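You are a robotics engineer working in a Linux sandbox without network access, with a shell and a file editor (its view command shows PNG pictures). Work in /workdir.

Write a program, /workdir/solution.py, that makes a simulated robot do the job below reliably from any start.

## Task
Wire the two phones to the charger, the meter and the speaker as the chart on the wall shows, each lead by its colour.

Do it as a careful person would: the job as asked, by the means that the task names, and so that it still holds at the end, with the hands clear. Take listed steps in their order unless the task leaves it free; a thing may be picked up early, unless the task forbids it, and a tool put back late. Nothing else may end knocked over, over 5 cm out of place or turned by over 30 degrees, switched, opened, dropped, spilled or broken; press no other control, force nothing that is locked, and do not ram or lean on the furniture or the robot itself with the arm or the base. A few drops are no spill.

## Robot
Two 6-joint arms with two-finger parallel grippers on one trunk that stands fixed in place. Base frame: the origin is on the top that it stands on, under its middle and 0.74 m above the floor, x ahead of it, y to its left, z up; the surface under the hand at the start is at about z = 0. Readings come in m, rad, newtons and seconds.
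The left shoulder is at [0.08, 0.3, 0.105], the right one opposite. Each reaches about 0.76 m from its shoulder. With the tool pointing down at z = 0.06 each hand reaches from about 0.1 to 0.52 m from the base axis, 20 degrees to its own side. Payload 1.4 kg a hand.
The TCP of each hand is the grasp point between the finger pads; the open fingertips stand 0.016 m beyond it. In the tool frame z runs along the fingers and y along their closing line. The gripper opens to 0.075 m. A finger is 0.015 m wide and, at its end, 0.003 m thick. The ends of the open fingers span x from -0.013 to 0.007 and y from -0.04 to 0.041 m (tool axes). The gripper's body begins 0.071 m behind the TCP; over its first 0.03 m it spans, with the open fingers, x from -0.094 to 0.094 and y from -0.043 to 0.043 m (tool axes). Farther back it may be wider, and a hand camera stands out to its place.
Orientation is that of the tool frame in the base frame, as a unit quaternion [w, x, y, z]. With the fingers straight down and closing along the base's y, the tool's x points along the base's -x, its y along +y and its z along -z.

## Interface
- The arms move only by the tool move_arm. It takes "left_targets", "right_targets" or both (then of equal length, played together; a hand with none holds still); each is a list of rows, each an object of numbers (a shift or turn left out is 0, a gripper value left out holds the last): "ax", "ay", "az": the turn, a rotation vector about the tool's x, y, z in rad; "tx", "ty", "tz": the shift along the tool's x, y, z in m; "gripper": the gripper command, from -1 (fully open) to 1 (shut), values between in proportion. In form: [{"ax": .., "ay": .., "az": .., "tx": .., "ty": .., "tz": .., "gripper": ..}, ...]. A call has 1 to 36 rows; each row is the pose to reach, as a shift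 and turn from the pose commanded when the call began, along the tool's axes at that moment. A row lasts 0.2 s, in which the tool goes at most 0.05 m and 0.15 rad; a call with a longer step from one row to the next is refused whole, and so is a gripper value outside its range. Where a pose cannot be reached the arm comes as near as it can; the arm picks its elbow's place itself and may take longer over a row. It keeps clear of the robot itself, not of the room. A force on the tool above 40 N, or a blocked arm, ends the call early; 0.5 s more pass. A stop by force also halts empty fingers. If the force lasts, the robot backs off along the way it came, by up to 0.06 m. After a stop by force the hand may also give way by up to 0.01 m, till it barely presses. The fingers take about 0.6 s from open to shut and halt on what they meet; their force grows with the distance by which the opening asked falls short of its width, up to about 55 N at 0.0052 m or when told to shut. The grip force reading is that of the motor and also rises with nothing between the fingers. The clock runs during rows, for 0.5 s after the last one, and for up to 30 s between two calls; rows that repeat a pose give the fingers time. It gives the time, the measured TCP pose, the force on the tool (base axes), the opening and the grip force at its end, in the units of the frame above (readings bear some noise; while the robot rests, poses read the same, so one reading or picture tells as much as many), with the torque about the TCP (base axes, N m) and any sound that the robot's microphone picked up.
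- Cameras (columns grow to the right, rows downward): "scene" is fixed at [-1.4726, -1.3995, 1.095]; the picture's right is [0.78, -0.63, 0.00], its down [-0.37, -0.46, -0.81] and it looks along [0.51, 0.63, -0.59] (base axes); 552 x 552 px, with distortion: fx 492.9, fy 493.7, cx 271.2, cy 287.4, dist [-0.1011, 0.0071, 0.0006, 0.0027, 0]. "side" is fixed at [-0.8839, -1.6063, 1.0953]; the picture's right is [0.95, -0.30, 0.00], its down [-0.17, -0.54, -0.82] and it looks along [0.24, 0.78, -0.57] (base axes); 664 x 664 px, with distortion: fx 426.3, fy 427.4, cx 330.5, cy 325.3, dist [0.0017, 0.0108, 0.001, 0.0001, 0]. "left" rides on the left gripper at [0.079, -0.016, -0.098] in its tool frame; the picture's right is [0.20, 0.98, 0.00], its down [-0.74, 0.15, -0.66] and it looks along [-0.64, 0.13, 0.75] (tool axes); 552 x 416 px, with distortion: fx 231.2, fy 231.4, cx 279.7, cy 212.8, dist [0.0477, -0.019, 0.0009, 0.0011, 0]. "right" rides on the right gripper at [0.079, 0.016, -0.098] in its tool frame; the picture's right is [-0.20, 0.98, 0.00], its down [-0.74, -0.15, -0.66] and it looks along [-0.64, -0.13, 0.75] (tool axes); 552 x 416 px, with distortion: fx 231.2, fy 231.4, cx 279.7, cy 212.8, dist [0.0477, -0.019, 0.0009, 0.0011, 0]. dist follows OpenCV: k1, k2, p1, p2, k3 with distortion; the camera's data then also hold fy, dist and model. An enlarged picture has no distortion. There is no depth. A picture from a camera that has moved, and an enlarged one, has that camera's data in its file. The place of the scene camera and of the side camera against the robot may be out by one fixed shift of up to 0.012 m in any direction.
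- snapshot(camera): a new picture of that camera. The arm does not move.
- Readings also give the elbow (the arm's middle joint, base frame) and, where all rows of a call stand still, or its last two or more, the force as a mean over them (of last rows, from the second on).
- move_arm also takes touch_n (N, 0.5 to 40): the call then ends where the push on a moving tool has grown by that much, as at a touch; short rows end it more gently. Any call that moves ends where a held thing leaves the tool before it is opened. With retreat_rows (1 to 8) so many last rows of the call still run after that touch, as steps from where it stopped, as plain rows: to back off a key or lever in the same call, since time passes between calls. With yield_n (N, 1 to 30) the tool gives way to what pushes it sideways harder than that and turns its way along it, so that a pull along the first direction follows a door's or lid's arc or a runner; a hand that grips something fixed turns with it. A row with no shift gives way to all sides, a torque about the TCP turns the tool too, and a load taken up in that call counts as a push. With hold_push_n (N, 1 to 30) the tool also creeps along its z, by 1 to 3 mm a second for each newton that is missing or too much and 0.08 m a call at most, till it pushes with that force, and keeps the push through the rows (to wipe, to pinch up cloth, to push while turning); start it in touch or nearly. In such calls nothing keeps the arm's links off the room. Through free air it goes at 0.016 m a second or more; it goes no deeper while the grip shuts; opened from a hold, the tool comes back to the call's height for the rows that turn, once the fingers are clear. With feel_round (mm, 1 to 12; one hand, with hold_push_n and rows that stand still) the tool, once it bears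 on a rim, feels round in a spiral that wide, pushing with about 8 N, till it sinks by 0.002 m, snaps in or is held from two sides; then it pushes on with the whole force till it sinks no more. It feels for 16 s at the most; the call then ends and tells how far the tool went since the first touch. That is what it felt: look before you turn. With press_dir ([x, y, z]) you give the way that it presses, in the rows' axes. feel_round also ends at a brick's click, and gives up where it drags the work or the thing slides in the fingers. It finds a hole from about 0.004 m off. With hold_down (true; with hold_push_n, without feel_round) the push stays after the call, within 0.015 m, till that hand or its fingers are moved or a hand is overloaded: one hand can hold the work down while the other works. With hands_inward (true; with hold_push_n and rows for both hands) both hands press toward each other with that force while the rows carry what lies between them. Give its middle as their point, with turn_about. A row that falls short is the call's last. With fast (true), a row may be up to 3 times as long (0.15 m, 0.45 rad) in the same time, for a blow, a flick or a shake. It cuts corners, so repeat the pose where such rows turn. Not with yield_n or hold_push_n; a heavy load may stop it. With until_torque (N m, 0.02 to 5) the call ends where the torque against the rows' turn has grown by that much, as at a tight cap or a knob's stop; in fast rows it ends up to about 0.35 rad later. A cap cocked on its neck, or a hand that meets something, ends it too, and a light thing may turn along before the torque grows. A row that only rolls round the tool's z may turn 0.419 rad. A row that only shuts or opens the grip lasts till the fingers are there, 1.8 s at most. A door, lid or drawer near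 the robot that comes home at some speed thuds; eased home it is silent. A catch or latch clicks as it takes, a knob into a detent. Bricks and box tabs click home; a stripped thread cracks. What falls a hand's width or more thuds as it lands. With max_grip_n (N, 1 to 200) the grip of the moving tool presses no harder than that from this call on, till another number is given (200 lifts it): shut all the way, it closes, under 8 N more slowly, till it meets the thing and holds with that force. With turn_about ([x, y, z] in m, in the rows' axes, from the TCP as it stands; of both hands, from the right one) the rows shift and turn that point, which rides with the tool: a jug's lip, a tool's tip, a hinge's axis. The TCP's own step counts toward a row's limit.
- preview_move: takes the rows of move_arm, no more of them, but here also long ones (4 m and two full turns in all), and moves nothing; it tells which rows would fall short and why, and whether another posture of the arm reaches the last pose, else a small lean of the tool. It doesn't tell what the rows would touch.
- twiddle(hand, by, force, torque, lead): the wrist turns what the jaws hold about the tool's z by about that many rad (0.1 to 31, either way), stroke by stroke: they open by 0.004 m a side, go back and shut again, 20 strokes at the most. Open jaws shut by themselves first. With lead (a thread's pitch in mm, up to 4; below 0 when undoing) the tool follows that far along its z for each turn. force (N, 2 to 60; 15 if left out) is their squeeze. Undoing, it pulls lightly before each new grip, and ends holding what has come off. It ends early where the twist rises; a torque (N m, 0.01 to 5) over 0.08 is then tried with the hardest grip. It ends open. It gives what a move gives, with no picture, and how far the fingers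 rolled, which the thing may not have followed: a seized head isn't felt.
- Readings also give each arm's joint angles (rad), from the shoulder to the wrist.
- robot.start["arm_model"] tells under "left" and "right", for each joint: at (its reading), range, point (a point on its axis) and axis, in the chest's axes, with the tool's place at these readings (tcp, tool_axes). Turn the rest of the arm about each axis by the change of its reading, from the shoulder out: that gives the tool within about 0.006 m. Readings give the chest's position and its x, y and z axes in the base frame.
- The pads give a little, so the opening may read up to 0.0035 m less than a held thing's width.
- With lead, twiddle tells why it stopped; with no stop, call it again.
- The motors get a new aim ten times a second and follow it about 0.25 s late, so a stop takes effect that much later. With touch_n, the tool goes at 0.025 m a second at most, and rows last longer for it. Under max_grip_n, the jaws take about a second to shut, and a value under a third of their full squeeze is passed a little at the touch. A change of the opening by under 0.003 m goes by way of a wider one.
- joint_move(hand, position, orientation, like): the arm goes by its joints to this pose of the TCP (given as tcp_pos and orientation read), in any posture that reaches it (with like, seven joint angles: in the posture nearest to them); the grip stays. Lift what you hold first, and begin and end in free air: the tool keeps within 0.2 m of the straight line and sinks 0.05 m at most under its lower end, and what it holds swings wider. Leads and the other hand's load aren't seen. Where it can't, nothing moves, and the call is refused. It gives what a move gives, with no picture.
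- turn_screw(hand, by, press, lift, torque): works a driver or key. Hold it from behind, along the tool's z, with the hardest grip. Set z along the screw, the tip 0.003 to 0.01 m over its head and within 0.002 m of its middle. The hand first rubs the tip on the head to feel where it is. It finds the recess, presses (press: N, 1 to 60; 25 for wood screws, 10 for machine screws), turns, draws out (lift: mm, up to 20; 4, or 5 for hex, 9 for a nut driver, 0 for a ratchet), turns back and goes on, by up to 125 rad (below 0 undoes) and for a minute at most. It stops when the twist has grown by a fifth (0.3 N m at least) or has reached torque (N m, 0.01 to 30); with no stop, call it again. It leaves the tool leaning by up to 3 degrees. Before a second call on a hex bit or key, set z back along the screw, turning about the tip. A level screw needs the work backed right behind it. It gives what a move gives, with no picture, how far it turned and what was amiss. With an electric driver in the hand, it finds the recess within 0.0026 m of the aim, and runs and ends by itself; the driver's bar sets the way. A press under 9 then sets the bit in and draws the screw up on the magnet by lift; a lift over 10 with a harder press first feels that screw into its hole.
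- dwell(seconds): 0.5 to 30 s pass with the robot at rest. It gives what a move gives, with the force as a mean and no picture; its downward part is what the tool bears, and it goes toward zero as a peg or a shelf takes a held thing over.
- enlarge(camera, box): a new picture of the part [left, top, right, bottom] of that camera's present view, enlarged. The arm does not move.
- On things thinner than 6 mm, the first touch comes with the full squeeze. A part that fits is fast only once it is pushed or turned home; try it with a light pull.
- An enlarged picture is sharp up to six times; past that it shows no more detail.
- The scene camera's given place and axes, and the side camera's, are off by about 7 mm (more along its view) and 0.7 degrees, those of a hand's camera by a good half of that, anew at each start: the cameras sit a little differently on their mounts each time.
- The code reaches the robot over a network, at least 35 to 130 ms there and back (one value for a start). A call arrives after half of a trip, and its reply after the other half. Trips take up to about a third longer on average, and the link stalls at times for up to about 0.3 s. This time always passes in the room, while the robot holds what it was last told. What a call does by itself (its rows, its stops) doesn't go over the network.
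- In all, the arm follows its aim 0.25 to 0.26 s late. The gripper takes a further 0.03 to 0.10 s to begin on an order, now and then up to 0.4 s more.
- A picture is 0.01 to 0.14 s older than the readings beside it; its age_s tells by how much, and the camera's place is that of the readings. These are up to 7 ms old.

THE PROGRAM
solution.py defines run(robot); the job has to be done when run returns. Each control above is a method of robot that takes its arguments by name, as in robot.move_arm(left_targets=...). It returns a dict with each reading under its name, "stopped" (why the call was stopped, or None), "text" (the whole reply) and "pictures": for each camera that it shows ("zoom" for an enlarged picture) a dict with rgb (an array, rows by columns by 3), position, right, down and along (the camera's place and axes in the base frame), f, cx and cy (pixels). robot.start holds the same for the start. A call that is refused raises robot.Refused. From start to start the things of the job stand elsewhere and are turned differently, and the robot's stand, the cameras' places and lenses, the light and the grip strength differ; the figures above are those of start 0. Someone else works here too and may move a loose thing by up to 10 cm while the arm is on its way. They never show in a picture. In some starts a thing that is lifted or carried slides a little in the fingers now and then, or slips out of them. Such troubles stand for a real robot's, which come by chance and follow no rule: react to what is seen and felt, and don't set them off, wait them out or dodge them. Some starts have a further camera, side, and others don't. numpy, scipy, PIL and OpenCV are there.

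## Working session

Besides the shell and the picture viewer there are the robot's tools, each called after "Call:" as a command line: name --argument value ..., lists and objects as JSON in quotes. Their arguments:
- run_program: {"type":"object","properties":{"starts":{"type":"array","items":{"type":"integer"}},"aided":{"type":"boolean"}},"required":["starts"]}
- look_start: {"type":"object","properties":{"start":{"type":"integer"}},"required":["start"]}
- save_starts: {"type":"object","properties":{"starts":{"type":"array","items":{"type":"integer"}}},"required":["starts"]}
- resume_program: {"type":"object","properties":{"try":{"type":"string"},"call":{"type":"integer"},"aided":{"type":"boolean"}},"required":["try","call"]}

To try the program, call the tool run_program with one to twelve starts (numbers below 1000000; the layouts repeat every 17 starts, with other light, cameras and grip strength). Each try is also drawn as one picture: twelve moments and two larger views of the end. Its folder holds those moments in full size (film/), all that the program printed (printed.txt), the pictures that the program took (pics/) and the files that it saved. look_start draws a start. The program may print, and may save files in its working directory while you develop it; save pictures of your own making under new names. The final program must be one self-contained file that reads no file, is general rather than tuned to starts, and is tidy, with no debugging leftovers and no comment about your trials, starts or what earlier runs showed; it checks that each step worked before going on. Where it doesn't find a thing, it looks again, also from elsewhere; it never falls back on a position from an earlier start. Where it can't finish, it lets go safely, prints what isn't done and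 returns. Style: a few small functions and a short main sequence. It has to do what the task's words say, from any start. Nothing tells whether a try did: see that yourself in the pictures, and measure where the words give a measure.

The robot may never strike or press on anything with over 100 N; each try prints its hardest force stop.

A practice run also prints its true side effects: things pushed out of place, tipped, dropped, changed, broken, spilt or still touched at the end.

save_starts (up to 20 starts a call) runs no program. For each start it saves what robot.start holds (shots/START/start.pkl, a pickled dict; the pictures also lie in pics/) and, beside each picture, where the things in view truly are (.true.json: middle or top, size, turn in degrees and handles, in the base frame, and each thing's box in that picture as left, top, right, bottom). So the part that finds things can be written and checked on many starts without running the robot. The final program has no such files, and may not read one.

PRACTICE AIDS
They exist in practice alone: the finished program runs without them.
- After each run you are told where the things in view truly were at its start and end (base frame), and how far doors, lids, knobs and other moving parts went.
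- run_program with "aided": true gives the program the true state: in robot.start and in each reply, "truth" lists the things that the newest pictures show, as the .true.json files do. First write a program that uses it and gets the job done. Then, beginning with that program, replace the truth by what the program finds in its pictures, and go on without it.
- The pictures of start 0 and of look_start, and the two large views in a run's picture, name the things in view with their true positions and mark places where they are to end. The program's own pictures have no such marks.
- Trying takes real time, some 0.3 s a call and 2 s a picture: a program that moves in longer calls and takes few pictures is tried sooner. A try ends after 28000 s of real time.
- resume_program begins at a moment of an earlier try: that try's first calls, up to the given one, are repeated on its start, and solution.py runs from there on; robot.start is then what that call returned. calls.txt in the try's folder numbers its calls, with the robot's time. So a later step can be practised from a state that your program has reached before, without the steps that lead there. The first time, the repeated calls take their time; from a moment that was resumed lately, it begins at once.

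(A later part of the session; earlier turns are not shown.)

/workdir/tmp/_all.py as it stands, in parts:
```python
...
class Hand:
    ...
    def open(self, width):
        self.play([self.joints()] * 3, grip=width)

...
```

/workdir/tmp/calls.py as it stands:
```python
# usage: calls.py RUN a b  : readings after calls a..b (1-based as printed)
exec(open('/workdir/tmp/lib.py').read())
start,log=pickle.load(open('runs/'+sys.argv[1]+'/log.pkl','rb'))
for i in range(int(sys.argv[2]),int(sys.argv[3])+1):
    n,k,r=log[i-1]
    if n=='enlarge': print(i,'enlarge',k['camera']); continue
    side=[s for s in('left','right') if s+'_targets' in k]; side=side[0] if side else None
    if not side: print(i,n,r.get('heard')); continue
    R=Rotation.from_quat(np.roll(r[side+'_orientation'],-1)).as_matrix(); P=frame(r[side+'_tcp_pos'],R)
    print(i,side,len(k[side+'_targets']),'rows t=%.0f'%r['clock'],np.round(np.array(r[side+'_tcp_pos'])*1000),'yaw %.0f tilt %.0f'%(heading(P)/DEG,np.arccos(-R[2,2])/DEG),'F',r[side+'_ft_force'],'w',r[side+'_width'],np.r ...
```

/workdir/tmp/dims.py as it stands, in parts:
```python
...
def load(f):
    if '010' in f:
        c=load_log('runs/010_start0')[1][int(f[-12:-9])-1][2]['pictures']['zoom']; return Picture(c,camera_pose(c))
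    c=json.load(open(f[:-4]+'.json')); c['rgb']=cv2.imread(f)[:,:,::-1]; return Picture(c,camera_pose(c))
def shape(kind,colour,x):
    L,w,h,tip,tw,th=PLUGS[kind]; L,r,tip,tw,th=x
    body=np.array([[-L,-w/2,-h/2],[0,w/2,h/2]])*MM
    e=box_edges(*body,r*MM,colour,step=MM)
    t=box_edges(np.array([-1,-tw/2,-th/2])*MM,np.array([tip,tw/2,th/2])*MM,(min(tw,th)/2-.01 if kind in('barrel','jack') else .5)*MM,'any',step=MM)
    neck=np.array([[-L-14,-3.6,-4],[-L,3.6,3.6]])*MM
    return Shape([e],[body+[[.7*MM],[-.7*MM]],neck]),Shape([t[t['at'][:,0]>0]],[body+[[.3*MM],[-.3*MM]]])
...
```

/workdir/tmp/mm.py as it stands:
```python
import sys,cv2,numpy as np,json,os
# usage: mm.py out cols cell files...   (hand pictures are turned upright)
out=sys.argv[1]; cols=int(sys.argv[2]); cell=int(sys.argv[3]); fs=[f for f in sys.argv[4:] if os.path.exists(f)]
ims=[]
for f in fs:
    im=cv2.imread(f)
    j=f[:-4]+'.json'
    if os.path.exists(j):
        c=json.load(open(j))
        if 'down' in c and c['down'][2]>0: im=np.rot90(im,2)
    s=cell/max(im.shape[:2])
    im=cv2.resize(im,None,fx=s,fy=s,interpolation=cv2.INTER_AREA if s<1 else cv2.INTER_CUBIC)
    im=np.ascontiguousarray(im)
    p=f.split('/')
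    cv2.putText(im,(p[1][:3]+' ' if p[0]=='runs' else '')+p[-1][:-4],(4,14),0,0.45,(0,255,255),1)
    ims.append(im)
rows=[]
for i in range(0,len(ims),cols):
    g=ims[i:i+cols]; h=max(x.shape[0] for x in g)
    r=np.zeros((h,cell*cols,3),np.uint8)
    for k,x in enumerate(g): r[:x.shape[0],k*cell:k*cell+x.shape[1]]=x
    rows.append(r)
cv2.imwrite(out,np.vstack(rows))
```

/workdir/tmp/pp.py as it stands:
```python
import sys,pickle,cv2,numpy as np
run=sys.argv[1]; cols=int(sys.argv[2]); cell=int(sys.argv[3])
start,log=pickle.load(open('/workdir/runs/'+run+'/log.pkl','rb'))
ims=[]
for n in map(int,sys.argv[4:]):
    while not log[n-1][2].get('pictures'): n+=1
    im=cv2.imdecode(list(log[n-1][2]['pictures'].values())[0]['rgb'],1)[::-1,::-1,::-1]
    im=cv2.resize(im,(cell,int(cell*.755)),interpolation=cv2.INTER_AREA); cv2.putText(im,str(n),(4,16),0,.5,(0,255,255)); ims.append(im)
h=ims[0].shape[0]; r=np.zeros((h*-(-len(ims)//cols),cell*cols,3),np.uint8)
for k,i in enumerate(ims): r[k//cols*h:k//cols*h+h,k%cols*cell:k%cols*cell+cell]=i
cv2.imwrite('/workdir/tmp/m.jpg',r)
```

View /workdir/tmp/m.jpg

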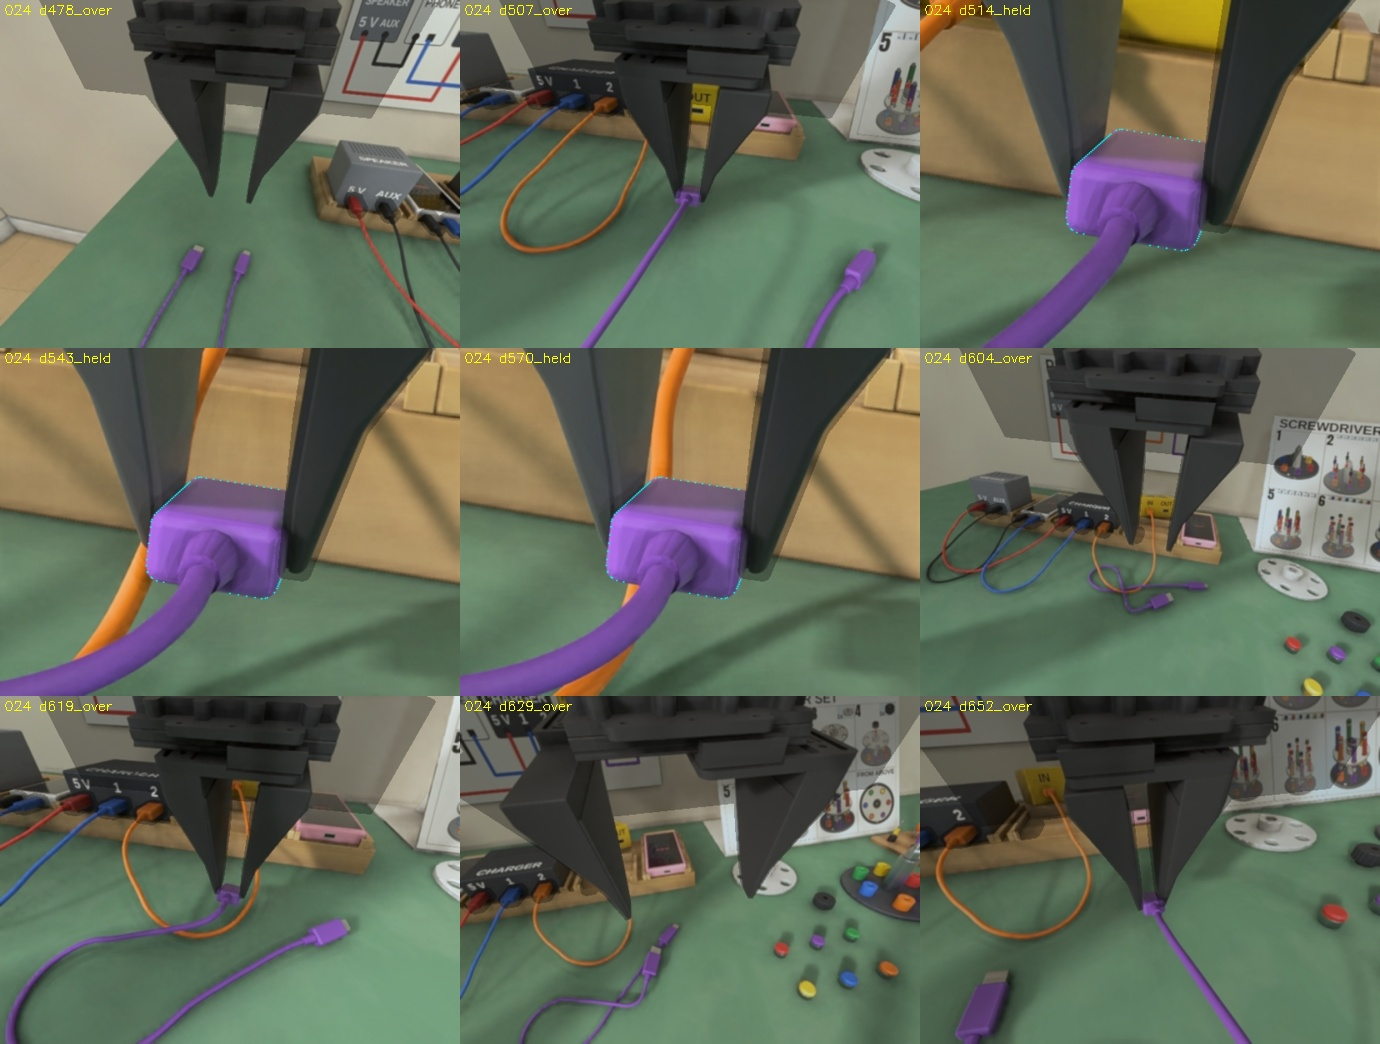

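```bash
cd /workdir && python3 tmp/pp.py 024_start75 2 690 284 311 320 323 342 347; python3 tmp/calls.py 024_start75 325 340 | cut -c1-150; ls runs/024_start75/film
```

```text
325 enlarge left
326 left 6 rows t=565 [407. 167.  84.] yaw 8 tilt 17 F [-0.7, 0.4, 1.1] w 0.0259 [0.37, 0.3, 0.0, 1.64, 0.95, 1.71, 0.49]  
327 enlarge left
328 left 3 rows t=566 [406. 171.  40.] yaw 8 tilt 23 F [0.9, 0.5, 0.4] w 0.0259 [0.39, 0.25, 0.0, 1.89, 0.65, 1.76, 0.5]  
329 left 4 rows t=568 [404. 170.  24.] yaw 8 tilt 23 F [-0.7, 0.1, 0.7] w 0.0257 [0.39, 0.26, 0.0, 1.95, 0.57, 1.76, 0.5]  
330 left 2 rows t=570 [403. 171.  21.] yaw 8 tilt 23 F [0.6, -0.1, 1.8] w 0.0157 [0.39, 0.26, 0.0, 1.95, 0.58, 1.76, 0.5]  
331 enlarge left
332 left 2 rows t=571 [403. 171.  21.] yaw 9 tilt 23 F [-0.6, 0.7, 1.2] w 0.0151 [0.39, 0.26, 0.0, 1.95, 0.58, 1.76, 0.51]  
333 left 29 rows t=578 [360. 189. 472.] yaw -20 tilt 71 F [0.2, 0.1, -1.5] w 0.0151 [0.36, -0.11, 0.0, 0.83, 1.18, 1.58, -0.01]  
334 left 28 rows t=586 [356. 490. 473.] yaw 79 tilt 80 F [-1.0, -0.4, -0.5] w 0.0151 [-0.14, 0.16, 0.0, 0.66, 1.22, 2.76, 0.49]  
335 dwell None
336 left 26 rows t=593 [296. 607. 205.] yaw 97 tilt 41 F [0.1, 0.0, 0.4] w 0.0151 [-0.76, 0.13, 0.0, 1.45, 1.07, 2.12, 0.8]  
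337 left 26 rows t=599 [340. 551.  47.] yaw -0 tilt 23 F [-1.1, 0.2, 0.2] w 0.0151 [-0.75, 0.25, 0.0, 1.86, 0.7, 1.35, -0.74]  
338 left 4 rows t=600 [339. 547.  22.] yaw -1 tilt 23 F [-0.6, -1.0, 0.5] w 0.0151 [-0.74, 0.28, 0.0, 1.92, 0.61, 1.35, -0.74]  
339 left 2 rows t=602 [339. 547.  22.] yaw -1 tilt 22 F [-0.1, 0.1, 1.1] w 0.024 [-0.74, 0.28, 0.0, 1.92, 0.61, 1.35, -0.74]  
340 left 3 rows t=603 [335. 546.  83.] yaw -1 tilt 22 F [0.8, -0.3, -0.4] w 0.024 [-0.75, 0.21, 0.0, 1.76, 0.86, 1.35, -0.74]  
00_0s.png
01_51s.png
02_89s.png
03_157s.png
04_256s.png
05_369s.png
06_568s.png
07_743s.png
08_924s.png
09_1143s.png
10_1336s.png
11_1562s.png
```

View /workdir/tmp/m.jpg

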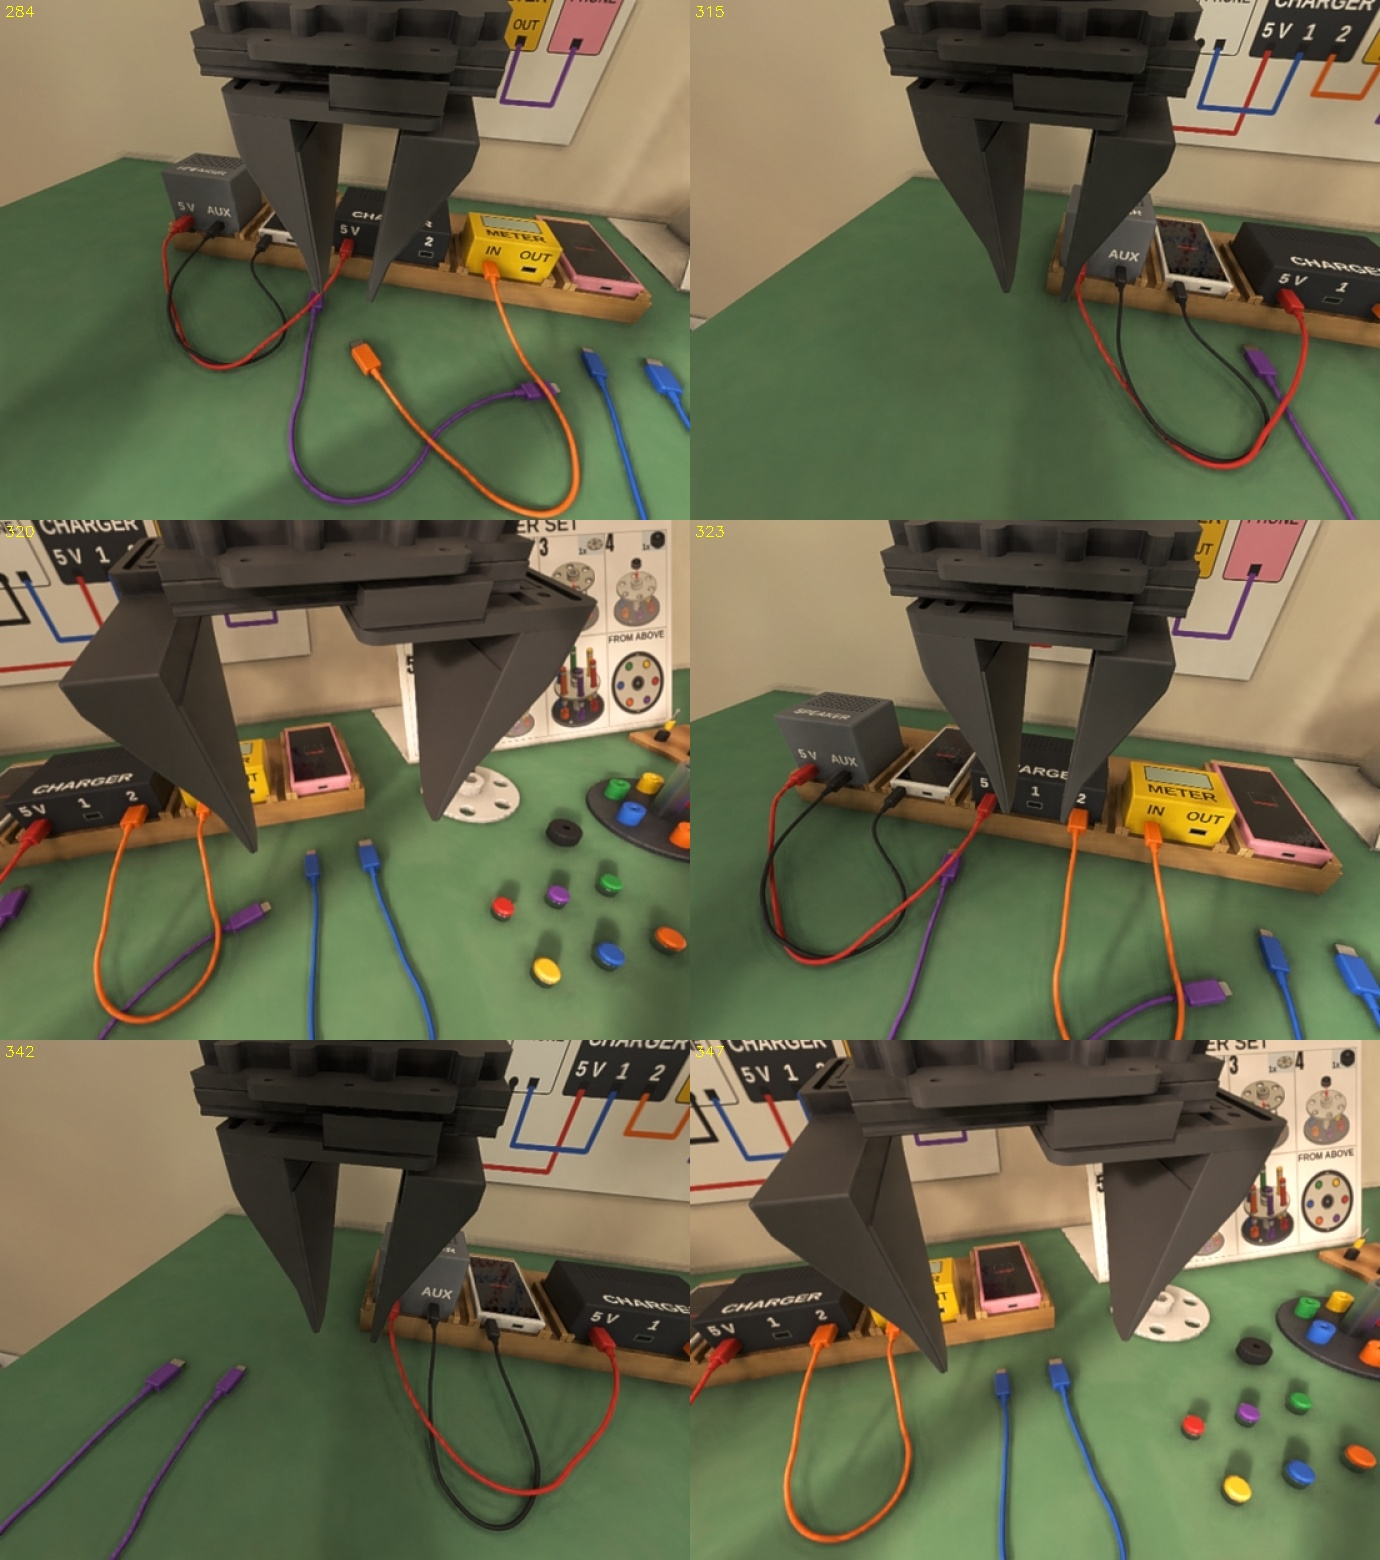

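```bash
cd /workdir && cat > tmp/pc.py <<'EOF'
import sys,pickle,cv2,numpy as np
run=sys.argv[1]; cols=int(sys.argv[2]); cell=int(sys.argv[3])
start,log=pickle.load(open('/workdir/runs/'+run+'/log.pkl','rb'))
ims=[]
for n in map(int,sys.argv[4:]):
    while not log[n-1][2].get('pictures'): n+=1
    im=cv2.imdecode(list(log[n-1][2]['pictures'].values())[0]['rgb'],1)[::-1,::-1,::-1].copy()
    h=cv2.cvtColor(im,cv2.COLOR_BGR2HSV); m=((abs(h[...,0].astype(int)-24)<5)&(h[...,1]>190)&(h[...,2]>120)).astype(np.float32)
    m=cv2.blur(m,(41,41)); y,x=np.unravel_index(m.argmax(),m.shape)
    im=cv2.getRectSubPix(im,(220,166),(float(x),float(y)))
    im=cv2.resize(im,(cell,int(cell*.755)),interpolation=cv2.INTER_CUBIC); cv2.putText(im,str(n),(4,16),0,.5,(0,255,255)); ims.append(im)
h=ims[0].shape[0]; r=np.zeros((h*-(-len(ims)//cols),cell*cols,3),np.uint8)
for k,i in enumerate(ims): r[k//cols*h:k//cols*h+h,k%cols*cell:k%cols*cell+cell]=i
cv2.imwrite('/workdir/tmp/m.jpg',r)
EOF
python3 tmp/pc.py 024_start75 4 345 323 344 349 365 372 381 396 420 472 475 493 500 507 516; python3 tmp/calls.py 024_start75 486 513 | cut -c1-150; grep -E "^\[(34[0-9]|4[79][0-9]|50[0-9]|516)\] +shelf" runs/024_start75/printed.txt
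```

```text
486 enlarge left
487 left 2 rows t=841 [336. 552.  24.] yaw -10 tilt 37 F [-0.2, 1.1, 1.0] w 0.0149 [-0.88, 0.21, 0.0, 2.06, 0.47, 1.06, -0.97]  
488 left 27 rows t=848 [358. 529. 474.] yaw 38 tilt 72 F [-0.4, -0.6, -1.3] w 0.0149 [-0.64, 0.08, 0.0, 0.65, 1.15, 1.6, -0.01]  
489 left 35 rows t=856 [ 375. -134.  472.] yaw -8 tilt 100 F [0.1, 0.2, -0.8] w 0.0149 [1.23, 0.49, 0.0, 0.83, -0.12, 2.63, -0.28]  
490 dwell None
491 left 28 rows t=864 [322. -41. 206.] yaw -8 tilt 42 F [0.3, 0.0, 0.7] w 0.0149 [1.05, 0.29, 0.0, 1.25, 1.08, 2.12, 0.78]  
492 left 10 rows t=867 [373. -33.  51.] yaw -1 tilt 14 F [2.0, -1.1, 0.7] w 0.0149 [0.8, 0.7, 0.0, 1.15, 1.1, 1.72, 0.78]  
493 enlarge left
494 enlarge left
495 left 32 rows t=876 [354. -27. 475.] yaw -48 tilt 77 F [0.2, 0.3, -0.5] w 0.0149 [0.84, 0.21, 0.0, 0.62, 0.96, 1.58, -0.01]  
496 left 18 rows t=881 [ 416. -103.  477.] yaw -3 tilt 100 F [-0.4, 1.4, -0.9] w 0.0149 [1.13, 0.5, 0.0, 0.78, -0.09, 2.63, -0.27]  
497 dwell None
498 left 26 rows t=888 [363.  -5. 208.] yaw -0 tilt 42 F [-1.4, 0.8, -1.4] w 0.0149 [0.93, 0.3, 0.0, 1.24, 1.1, 2.12, 0.79]  
499 left 9 rows t=891 [415.  -2.  56.] yaw -1 tilt 14 F [-3.7, 2.1, 0.4] w 0.0149 [0.7, 0.73, 0.0, 1.08, 1.12, 1.7, 0.67]  
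500 enlarge left
501 enlarge left
502 left 31 rows t=900 [356.  -1. 470.] yaw -45 tilt 77 F [0.4, -1.2, 1.1] w 0.0149 [0.8, 0.1, 0.0, 0.8, 0.91, 1.58, -0.01]  
503 left 15 rows t=905 [ 334. -171.  475.] yaw -14 tilt 100 F [0.1, -0.7, -0.3] w 0.0149 [1.32, 0.55, 0.0, 0.72, -0.08, 2.63, -0.29]  
504 dwell None
505 left 25 rows t=912 [279. -76. 206.] yaw -15 tilt 42 F [-0.4, -1.0, 0.9] w 0.0149 [1.18, 0.31, 0.0, 1.23, 1.09, 2.12, 0.78]  
506 left 12 rows t=915 [333. -64.  51.] yaw -1 tilt 14 F [0.1, -0.4, 0.6] w 0.0149 [0.91, 0.69, 0.0, 1.17, 1.1, 1.73, 0.88]  
507 enlarge left
508 enlarge left
509 left 34 rows t=924 [353. -59. 475.] yaw -50 tilt 82 F [-0.3, 0.3, 0.9] w 0.0149 [0.89, 0.16, 0.0, 0.82, 0.74, 1.59, -0.01]  
510 left 15 rows t=929 [ 356. -117.  476.] yaw -9 tilt 95 F [0.8, 0.2, -0.9] w 0.0149 [1.25, 0.43, 0.0, 0.78, 0.16, 2.66, -0.13]  
511 dwell None
512 left 25 rows t=936 [301. -22. 206.] yaw -8 tilt 42 F [-0.2, -1.0, 0.5] w 0.0149 [1.08, 0.18, 0.0, 1.4, 1.06, 2.12, 0.8]  
513 left 10 rows t=939 [381. -46.  44.] yaw -1 tilt 42 F [-0.9, 1.7, -0.4] w 0.0149 [0.95, 0.48, 0.0, 1.64, 0.51, 2.12, 0.81]  
[342]   shelf 0 0.82 255 [1.6 -0.1 1.3 | 0.1 -0.3 -0.4]
[344]   shelf 0 0.85 373 [1.0 0.2 1.6 | -0.0 -0.2 -0.1]
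[347]   shelf 0 0.8 237 [0.2 -0.1 0.8 | 0.0 -0.2 0.3]
[349]   shelf 0 0.8 225 [0.3 0.5 0.9 | -0.1 -0.3 0.1]
[470]   shelf 0 0.8 227 [2.1 -0.9 0.5 | 0.0 -0.2 -0.3]
[472]   shelf 0 0.84 354 [0.7 0.3 1.6 | -0.1 -0.2 -0.1]
[475]   shelf 0 0.81 219 [0.3 0.3 0.6 | 0.2 -0.2 0.4]
[478]   shelf 0 0.8 129 [0.3 0.4 -0.8 | 0.4 0.0 -0.1]
[493]   shelf 0 0.84 182 [0.1 0.2 1.5 | -0.3 -0.1 0.2]
[500]   shelf 0 0.74 234 [-0.3 0.1 -1.2 | 0.0 -0.0 0.3]
[507]   shelf 0 0.77 172 [0.1 0.6 2.0 | -0.3 0.0 0.2]
[516]   shelf 0 0.83 163 [0.2 -0.2 0.8 | 0.2 0.1 0.4]
```

View /workdir/tmp/m.jpg

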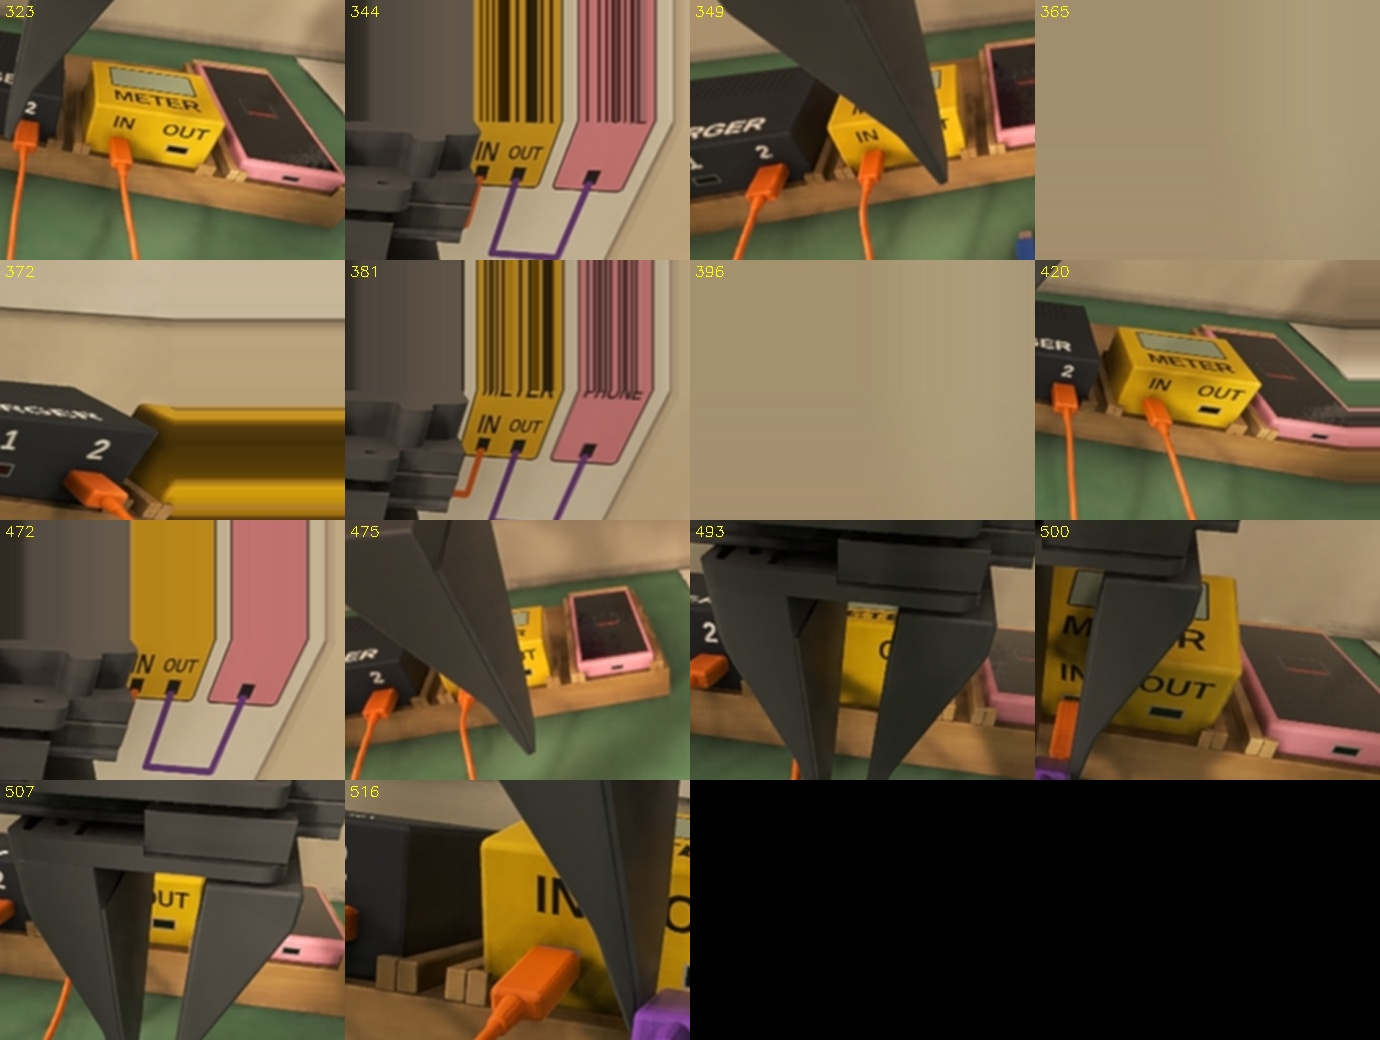

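```bash
cd /workdir; R=runs/024_start80; ls $R | grep -E "^d(1[2-9]|20)" | tr '\n' ' '; python3 tmp/mm.py tmp/m.jpg 3 460 $R/d134_over.jpg $R/d137_examine.jpg $R/d141_over.jpg $R/d157_over.jpg $R/d161_examine.jpg $R/d165_over.jpg $R/d169_examine.jpg $R/d187_over.jpg $R/d191_examine.jpg
```

```text
d126_over.jpg d129_over.jpg d131_over.jpg d133_over.jpg d134_examine.jpg d135_examine.jpg d137_examine.jpg d141_over.jpg d142_examine.jpg d143_examine.jpg d145_over.jpg d147_cable.jpg d151_shut.jpg d157_over.jpg d158_examine.jpg d159_examine.jpg d161_examine.jpg d165_over.jpg d166_examine.jpg d167_examine.jpg d169_examine.jpg d173_over.jpg d174_examine.jpg d175_examine.jpg d177_cable.jpg d181_shut.jpg d187_over.jpg d188_examine.jpg d189_examine.jpg d191_examine.jpg d195_over.jpg d196_examine.jpg d197_examine.jpg d199_cable.jpg d206_over.jpg d208_over.jpg 
```

```bash
cd /workdir && R=runs/024_start80; python3 tmp/mm.py tmp/m.jpg 3 460 $R/d133_over.jpg $R/d137_examine.jpg $R/d141_over.jpg $R/d157_over.jpg $R/d161_examine.jpg $R/d169_examine.jpg $R/d187_over.jpg $R/d191_examine.jpg $R/d208_over.jpg; grep -E "crowded" $R/printed.txt | head -20
```

```text
[46]   crowded 0.0
[58]   crowded 0.49
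[65]   crowded 0.61
[72]   crowded 0.0
[72]   crowded 0.0
[100]   crowded 0.0
[137]   crowded 1.0
[161]   crowded 1.0
[169]   crowded 1.0
[191]   crowded 1.0
[218]   crowded 0.0
[230]   crowded 0.0
[230]   crowded 0.0
[260]   crowded 0.0
[301]   crowded 0.0
[328]   crowded 0.0
[340]   crowded 1.0
[340]   crowded 1.0
[347]   crowded 0.0
[347]   crowded 0.0
```

View /workdir/tmp/m.jpg

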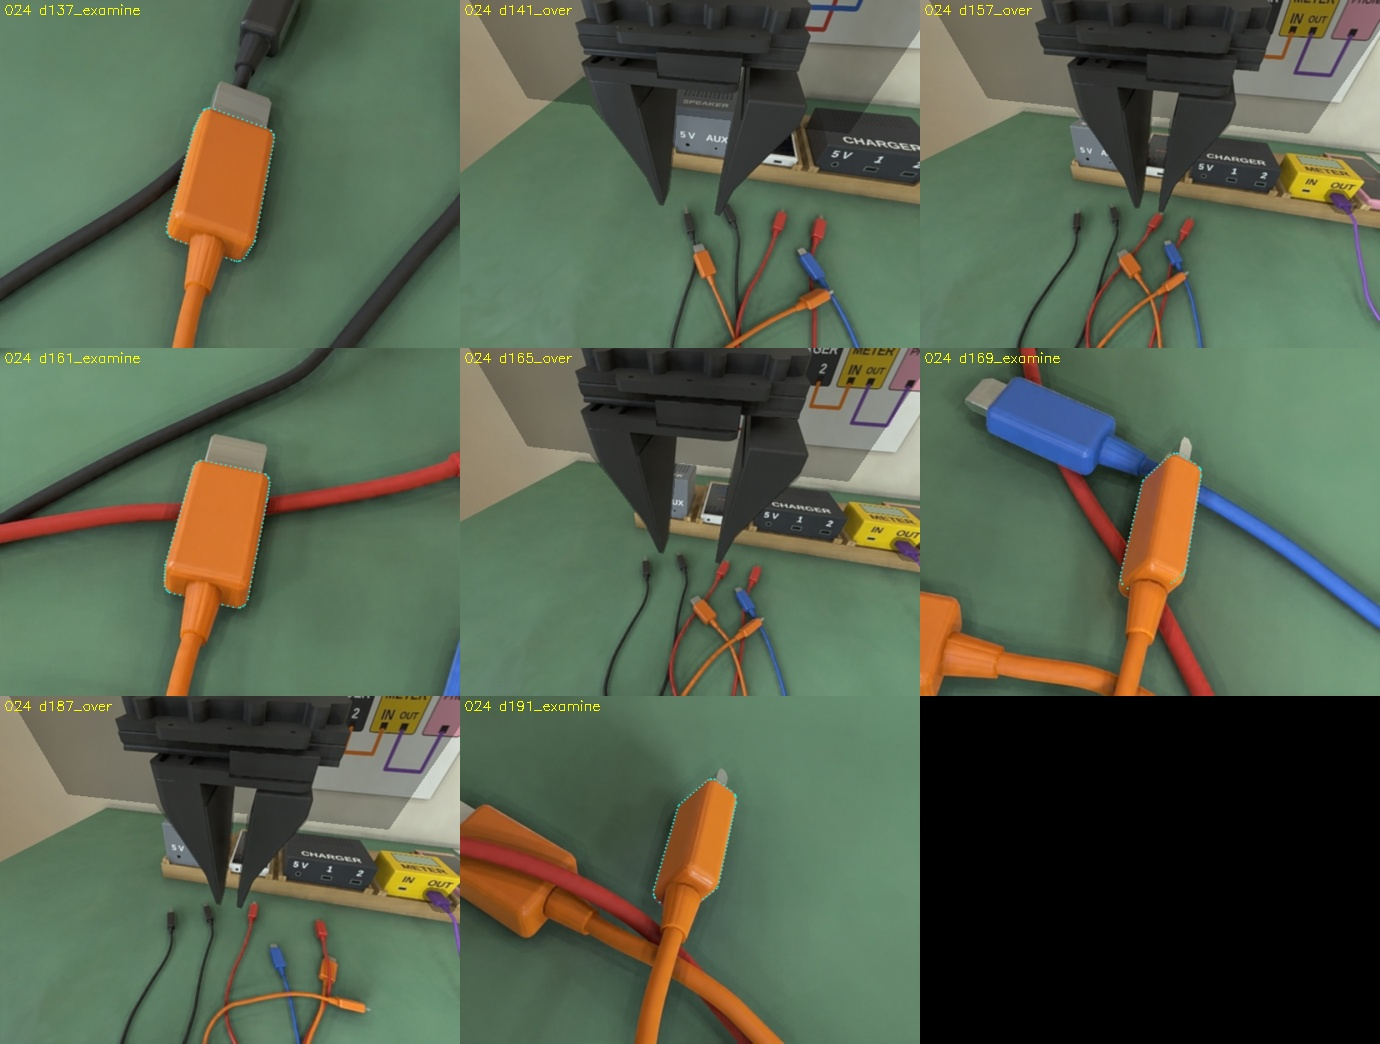

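```bash
cd /workdir && for r in runs/02[0-4]_*; do awk -v r=$r '/crowded/{c=$0} /something lies against/{print r, c}' $r/printed.txt; done; grep -h " held " runs/02[0-4]*/printed.txt | awk '{print $5}' | sort -n | awk '{a[NR]=$1} END{print a[1],a[2],a[3],a[4],a[5],a[6],a[int(NR*.1)],a[int(NR*.5)],a[int(NR*.9)],a[NR],NR}'
```

```text
runs/020_start12 [143]   crowded 1.0
runs/020_start12 [212]   crowded 1.0
runs/020_start16 [271]   crowded 1.0
runs/020_start16 [279]   crowded 1.0
runs/020_start7 [1459]   crowded 1.0
runs/020_start7 [1631]   crowded 1.0
runs/020_start7 [1643]   crowded 1.0
runs/020_start8 [366]   crowded 1.0
runs/020_start8 [373]   crowded 1.0
runs/022_start41 [321]   crowded 1.0
runs/022_start46 [124]   crowded 1.0
runs/022_start46 [172]   crowded 1.0
runs/022_start46 [335]   crowded 1.0
runs/023_start34 [594]   crowded 1.0
runs/023_start42 [110]   crowded 1.0
runs/023_start42 [718]   crowded 1.0
runs/023_start63 [201]   crowded 1.0
runs/023_start63 [234]   crowded 1.0
runs/023_start63 [643]   crowded 1.0
runs/024_start59 [363]   crowded 1.0
runs/024_start59 [371]   crowded 1.0
runs/024_start75 [633]   crowded 1.0
runs/024_start75 [677]   crowded 1.0
runs/024_start80 [137]   crowded 1.0
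runs/024_start80 [161]   crowded 1.0
runs/024_start80 [169]   crowded 1.0
runs/024_start80 [191]   crowded 1.0
runs/024_start80 [473]   crowded 1.0
runs/024_start80 [493]   crowded 1.0
runs/024_start80 [630]   crowded 1.0
runs/024_start80 [682]   crowded 1.0
-4.5 -4.4 -4.2 -4.2 -4.0 -3.5 -2.3 -0.5 0.7 3.2 202
```

```bash
cd /workdir && F=""; for r in runs/02[0-4]_*; do for n in $(awk '/crowded/{c=$1} /something lies against/{gsub(/[\[\]]/,"",c); print c}' $r/printed.txt); do f=$(printf "$r/d%03d_examine.jpg" $n); [ -f $f ] && F="$F $f"; done; done; python3 tmp/mm.py tmp/m.jpg 6 232 $F; echo $F | tr ' ' '\n' | sed 's/runs\///' | paste - - - - - -
```

```text
020_start12/d143_examine.jpg	020_start12/d212_examine.jpg	020_start16/d271_examine.jpg	020_start16/d279_examine.jpg	020_start7/d1459_examine.jpg	020_start7/d1631_examine.jpg
020_start7/d1643_examine.jpg	020_start8/d366_examine.jpg	020_start8/d373_examine.jpg	022_start41/d321_examine.jpg	022_start46/d124_examine.jpg	022_start46/d172_examine.jpg
022_start46/d335_examine.jpg	023_start34/d594_examine.jpg	023_start42/d110_examine.jpg	023_start42/d718_examine.jpg	023_start63/d201_examine.jpg	023_start63/d234_examine.jpg
023_start63/d643_examine.jpg	024_start59/d363_examine.jpg	024_start59/d371_examine.jpg	024_start75/d633_examine.jpg	024_start75/d677_examine.jpg	024_start80/d137_examine.jpg
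024_start80/d161_examine.jpg	024_start80/d169_examine.jpg	024_start80/d191_examine.jpg	024_start80/d473_examine.jpg	024_start80/d493_examine.jpg	024_start80/d630_examine.jpg
024_start80/d682_examine.jpg					
```

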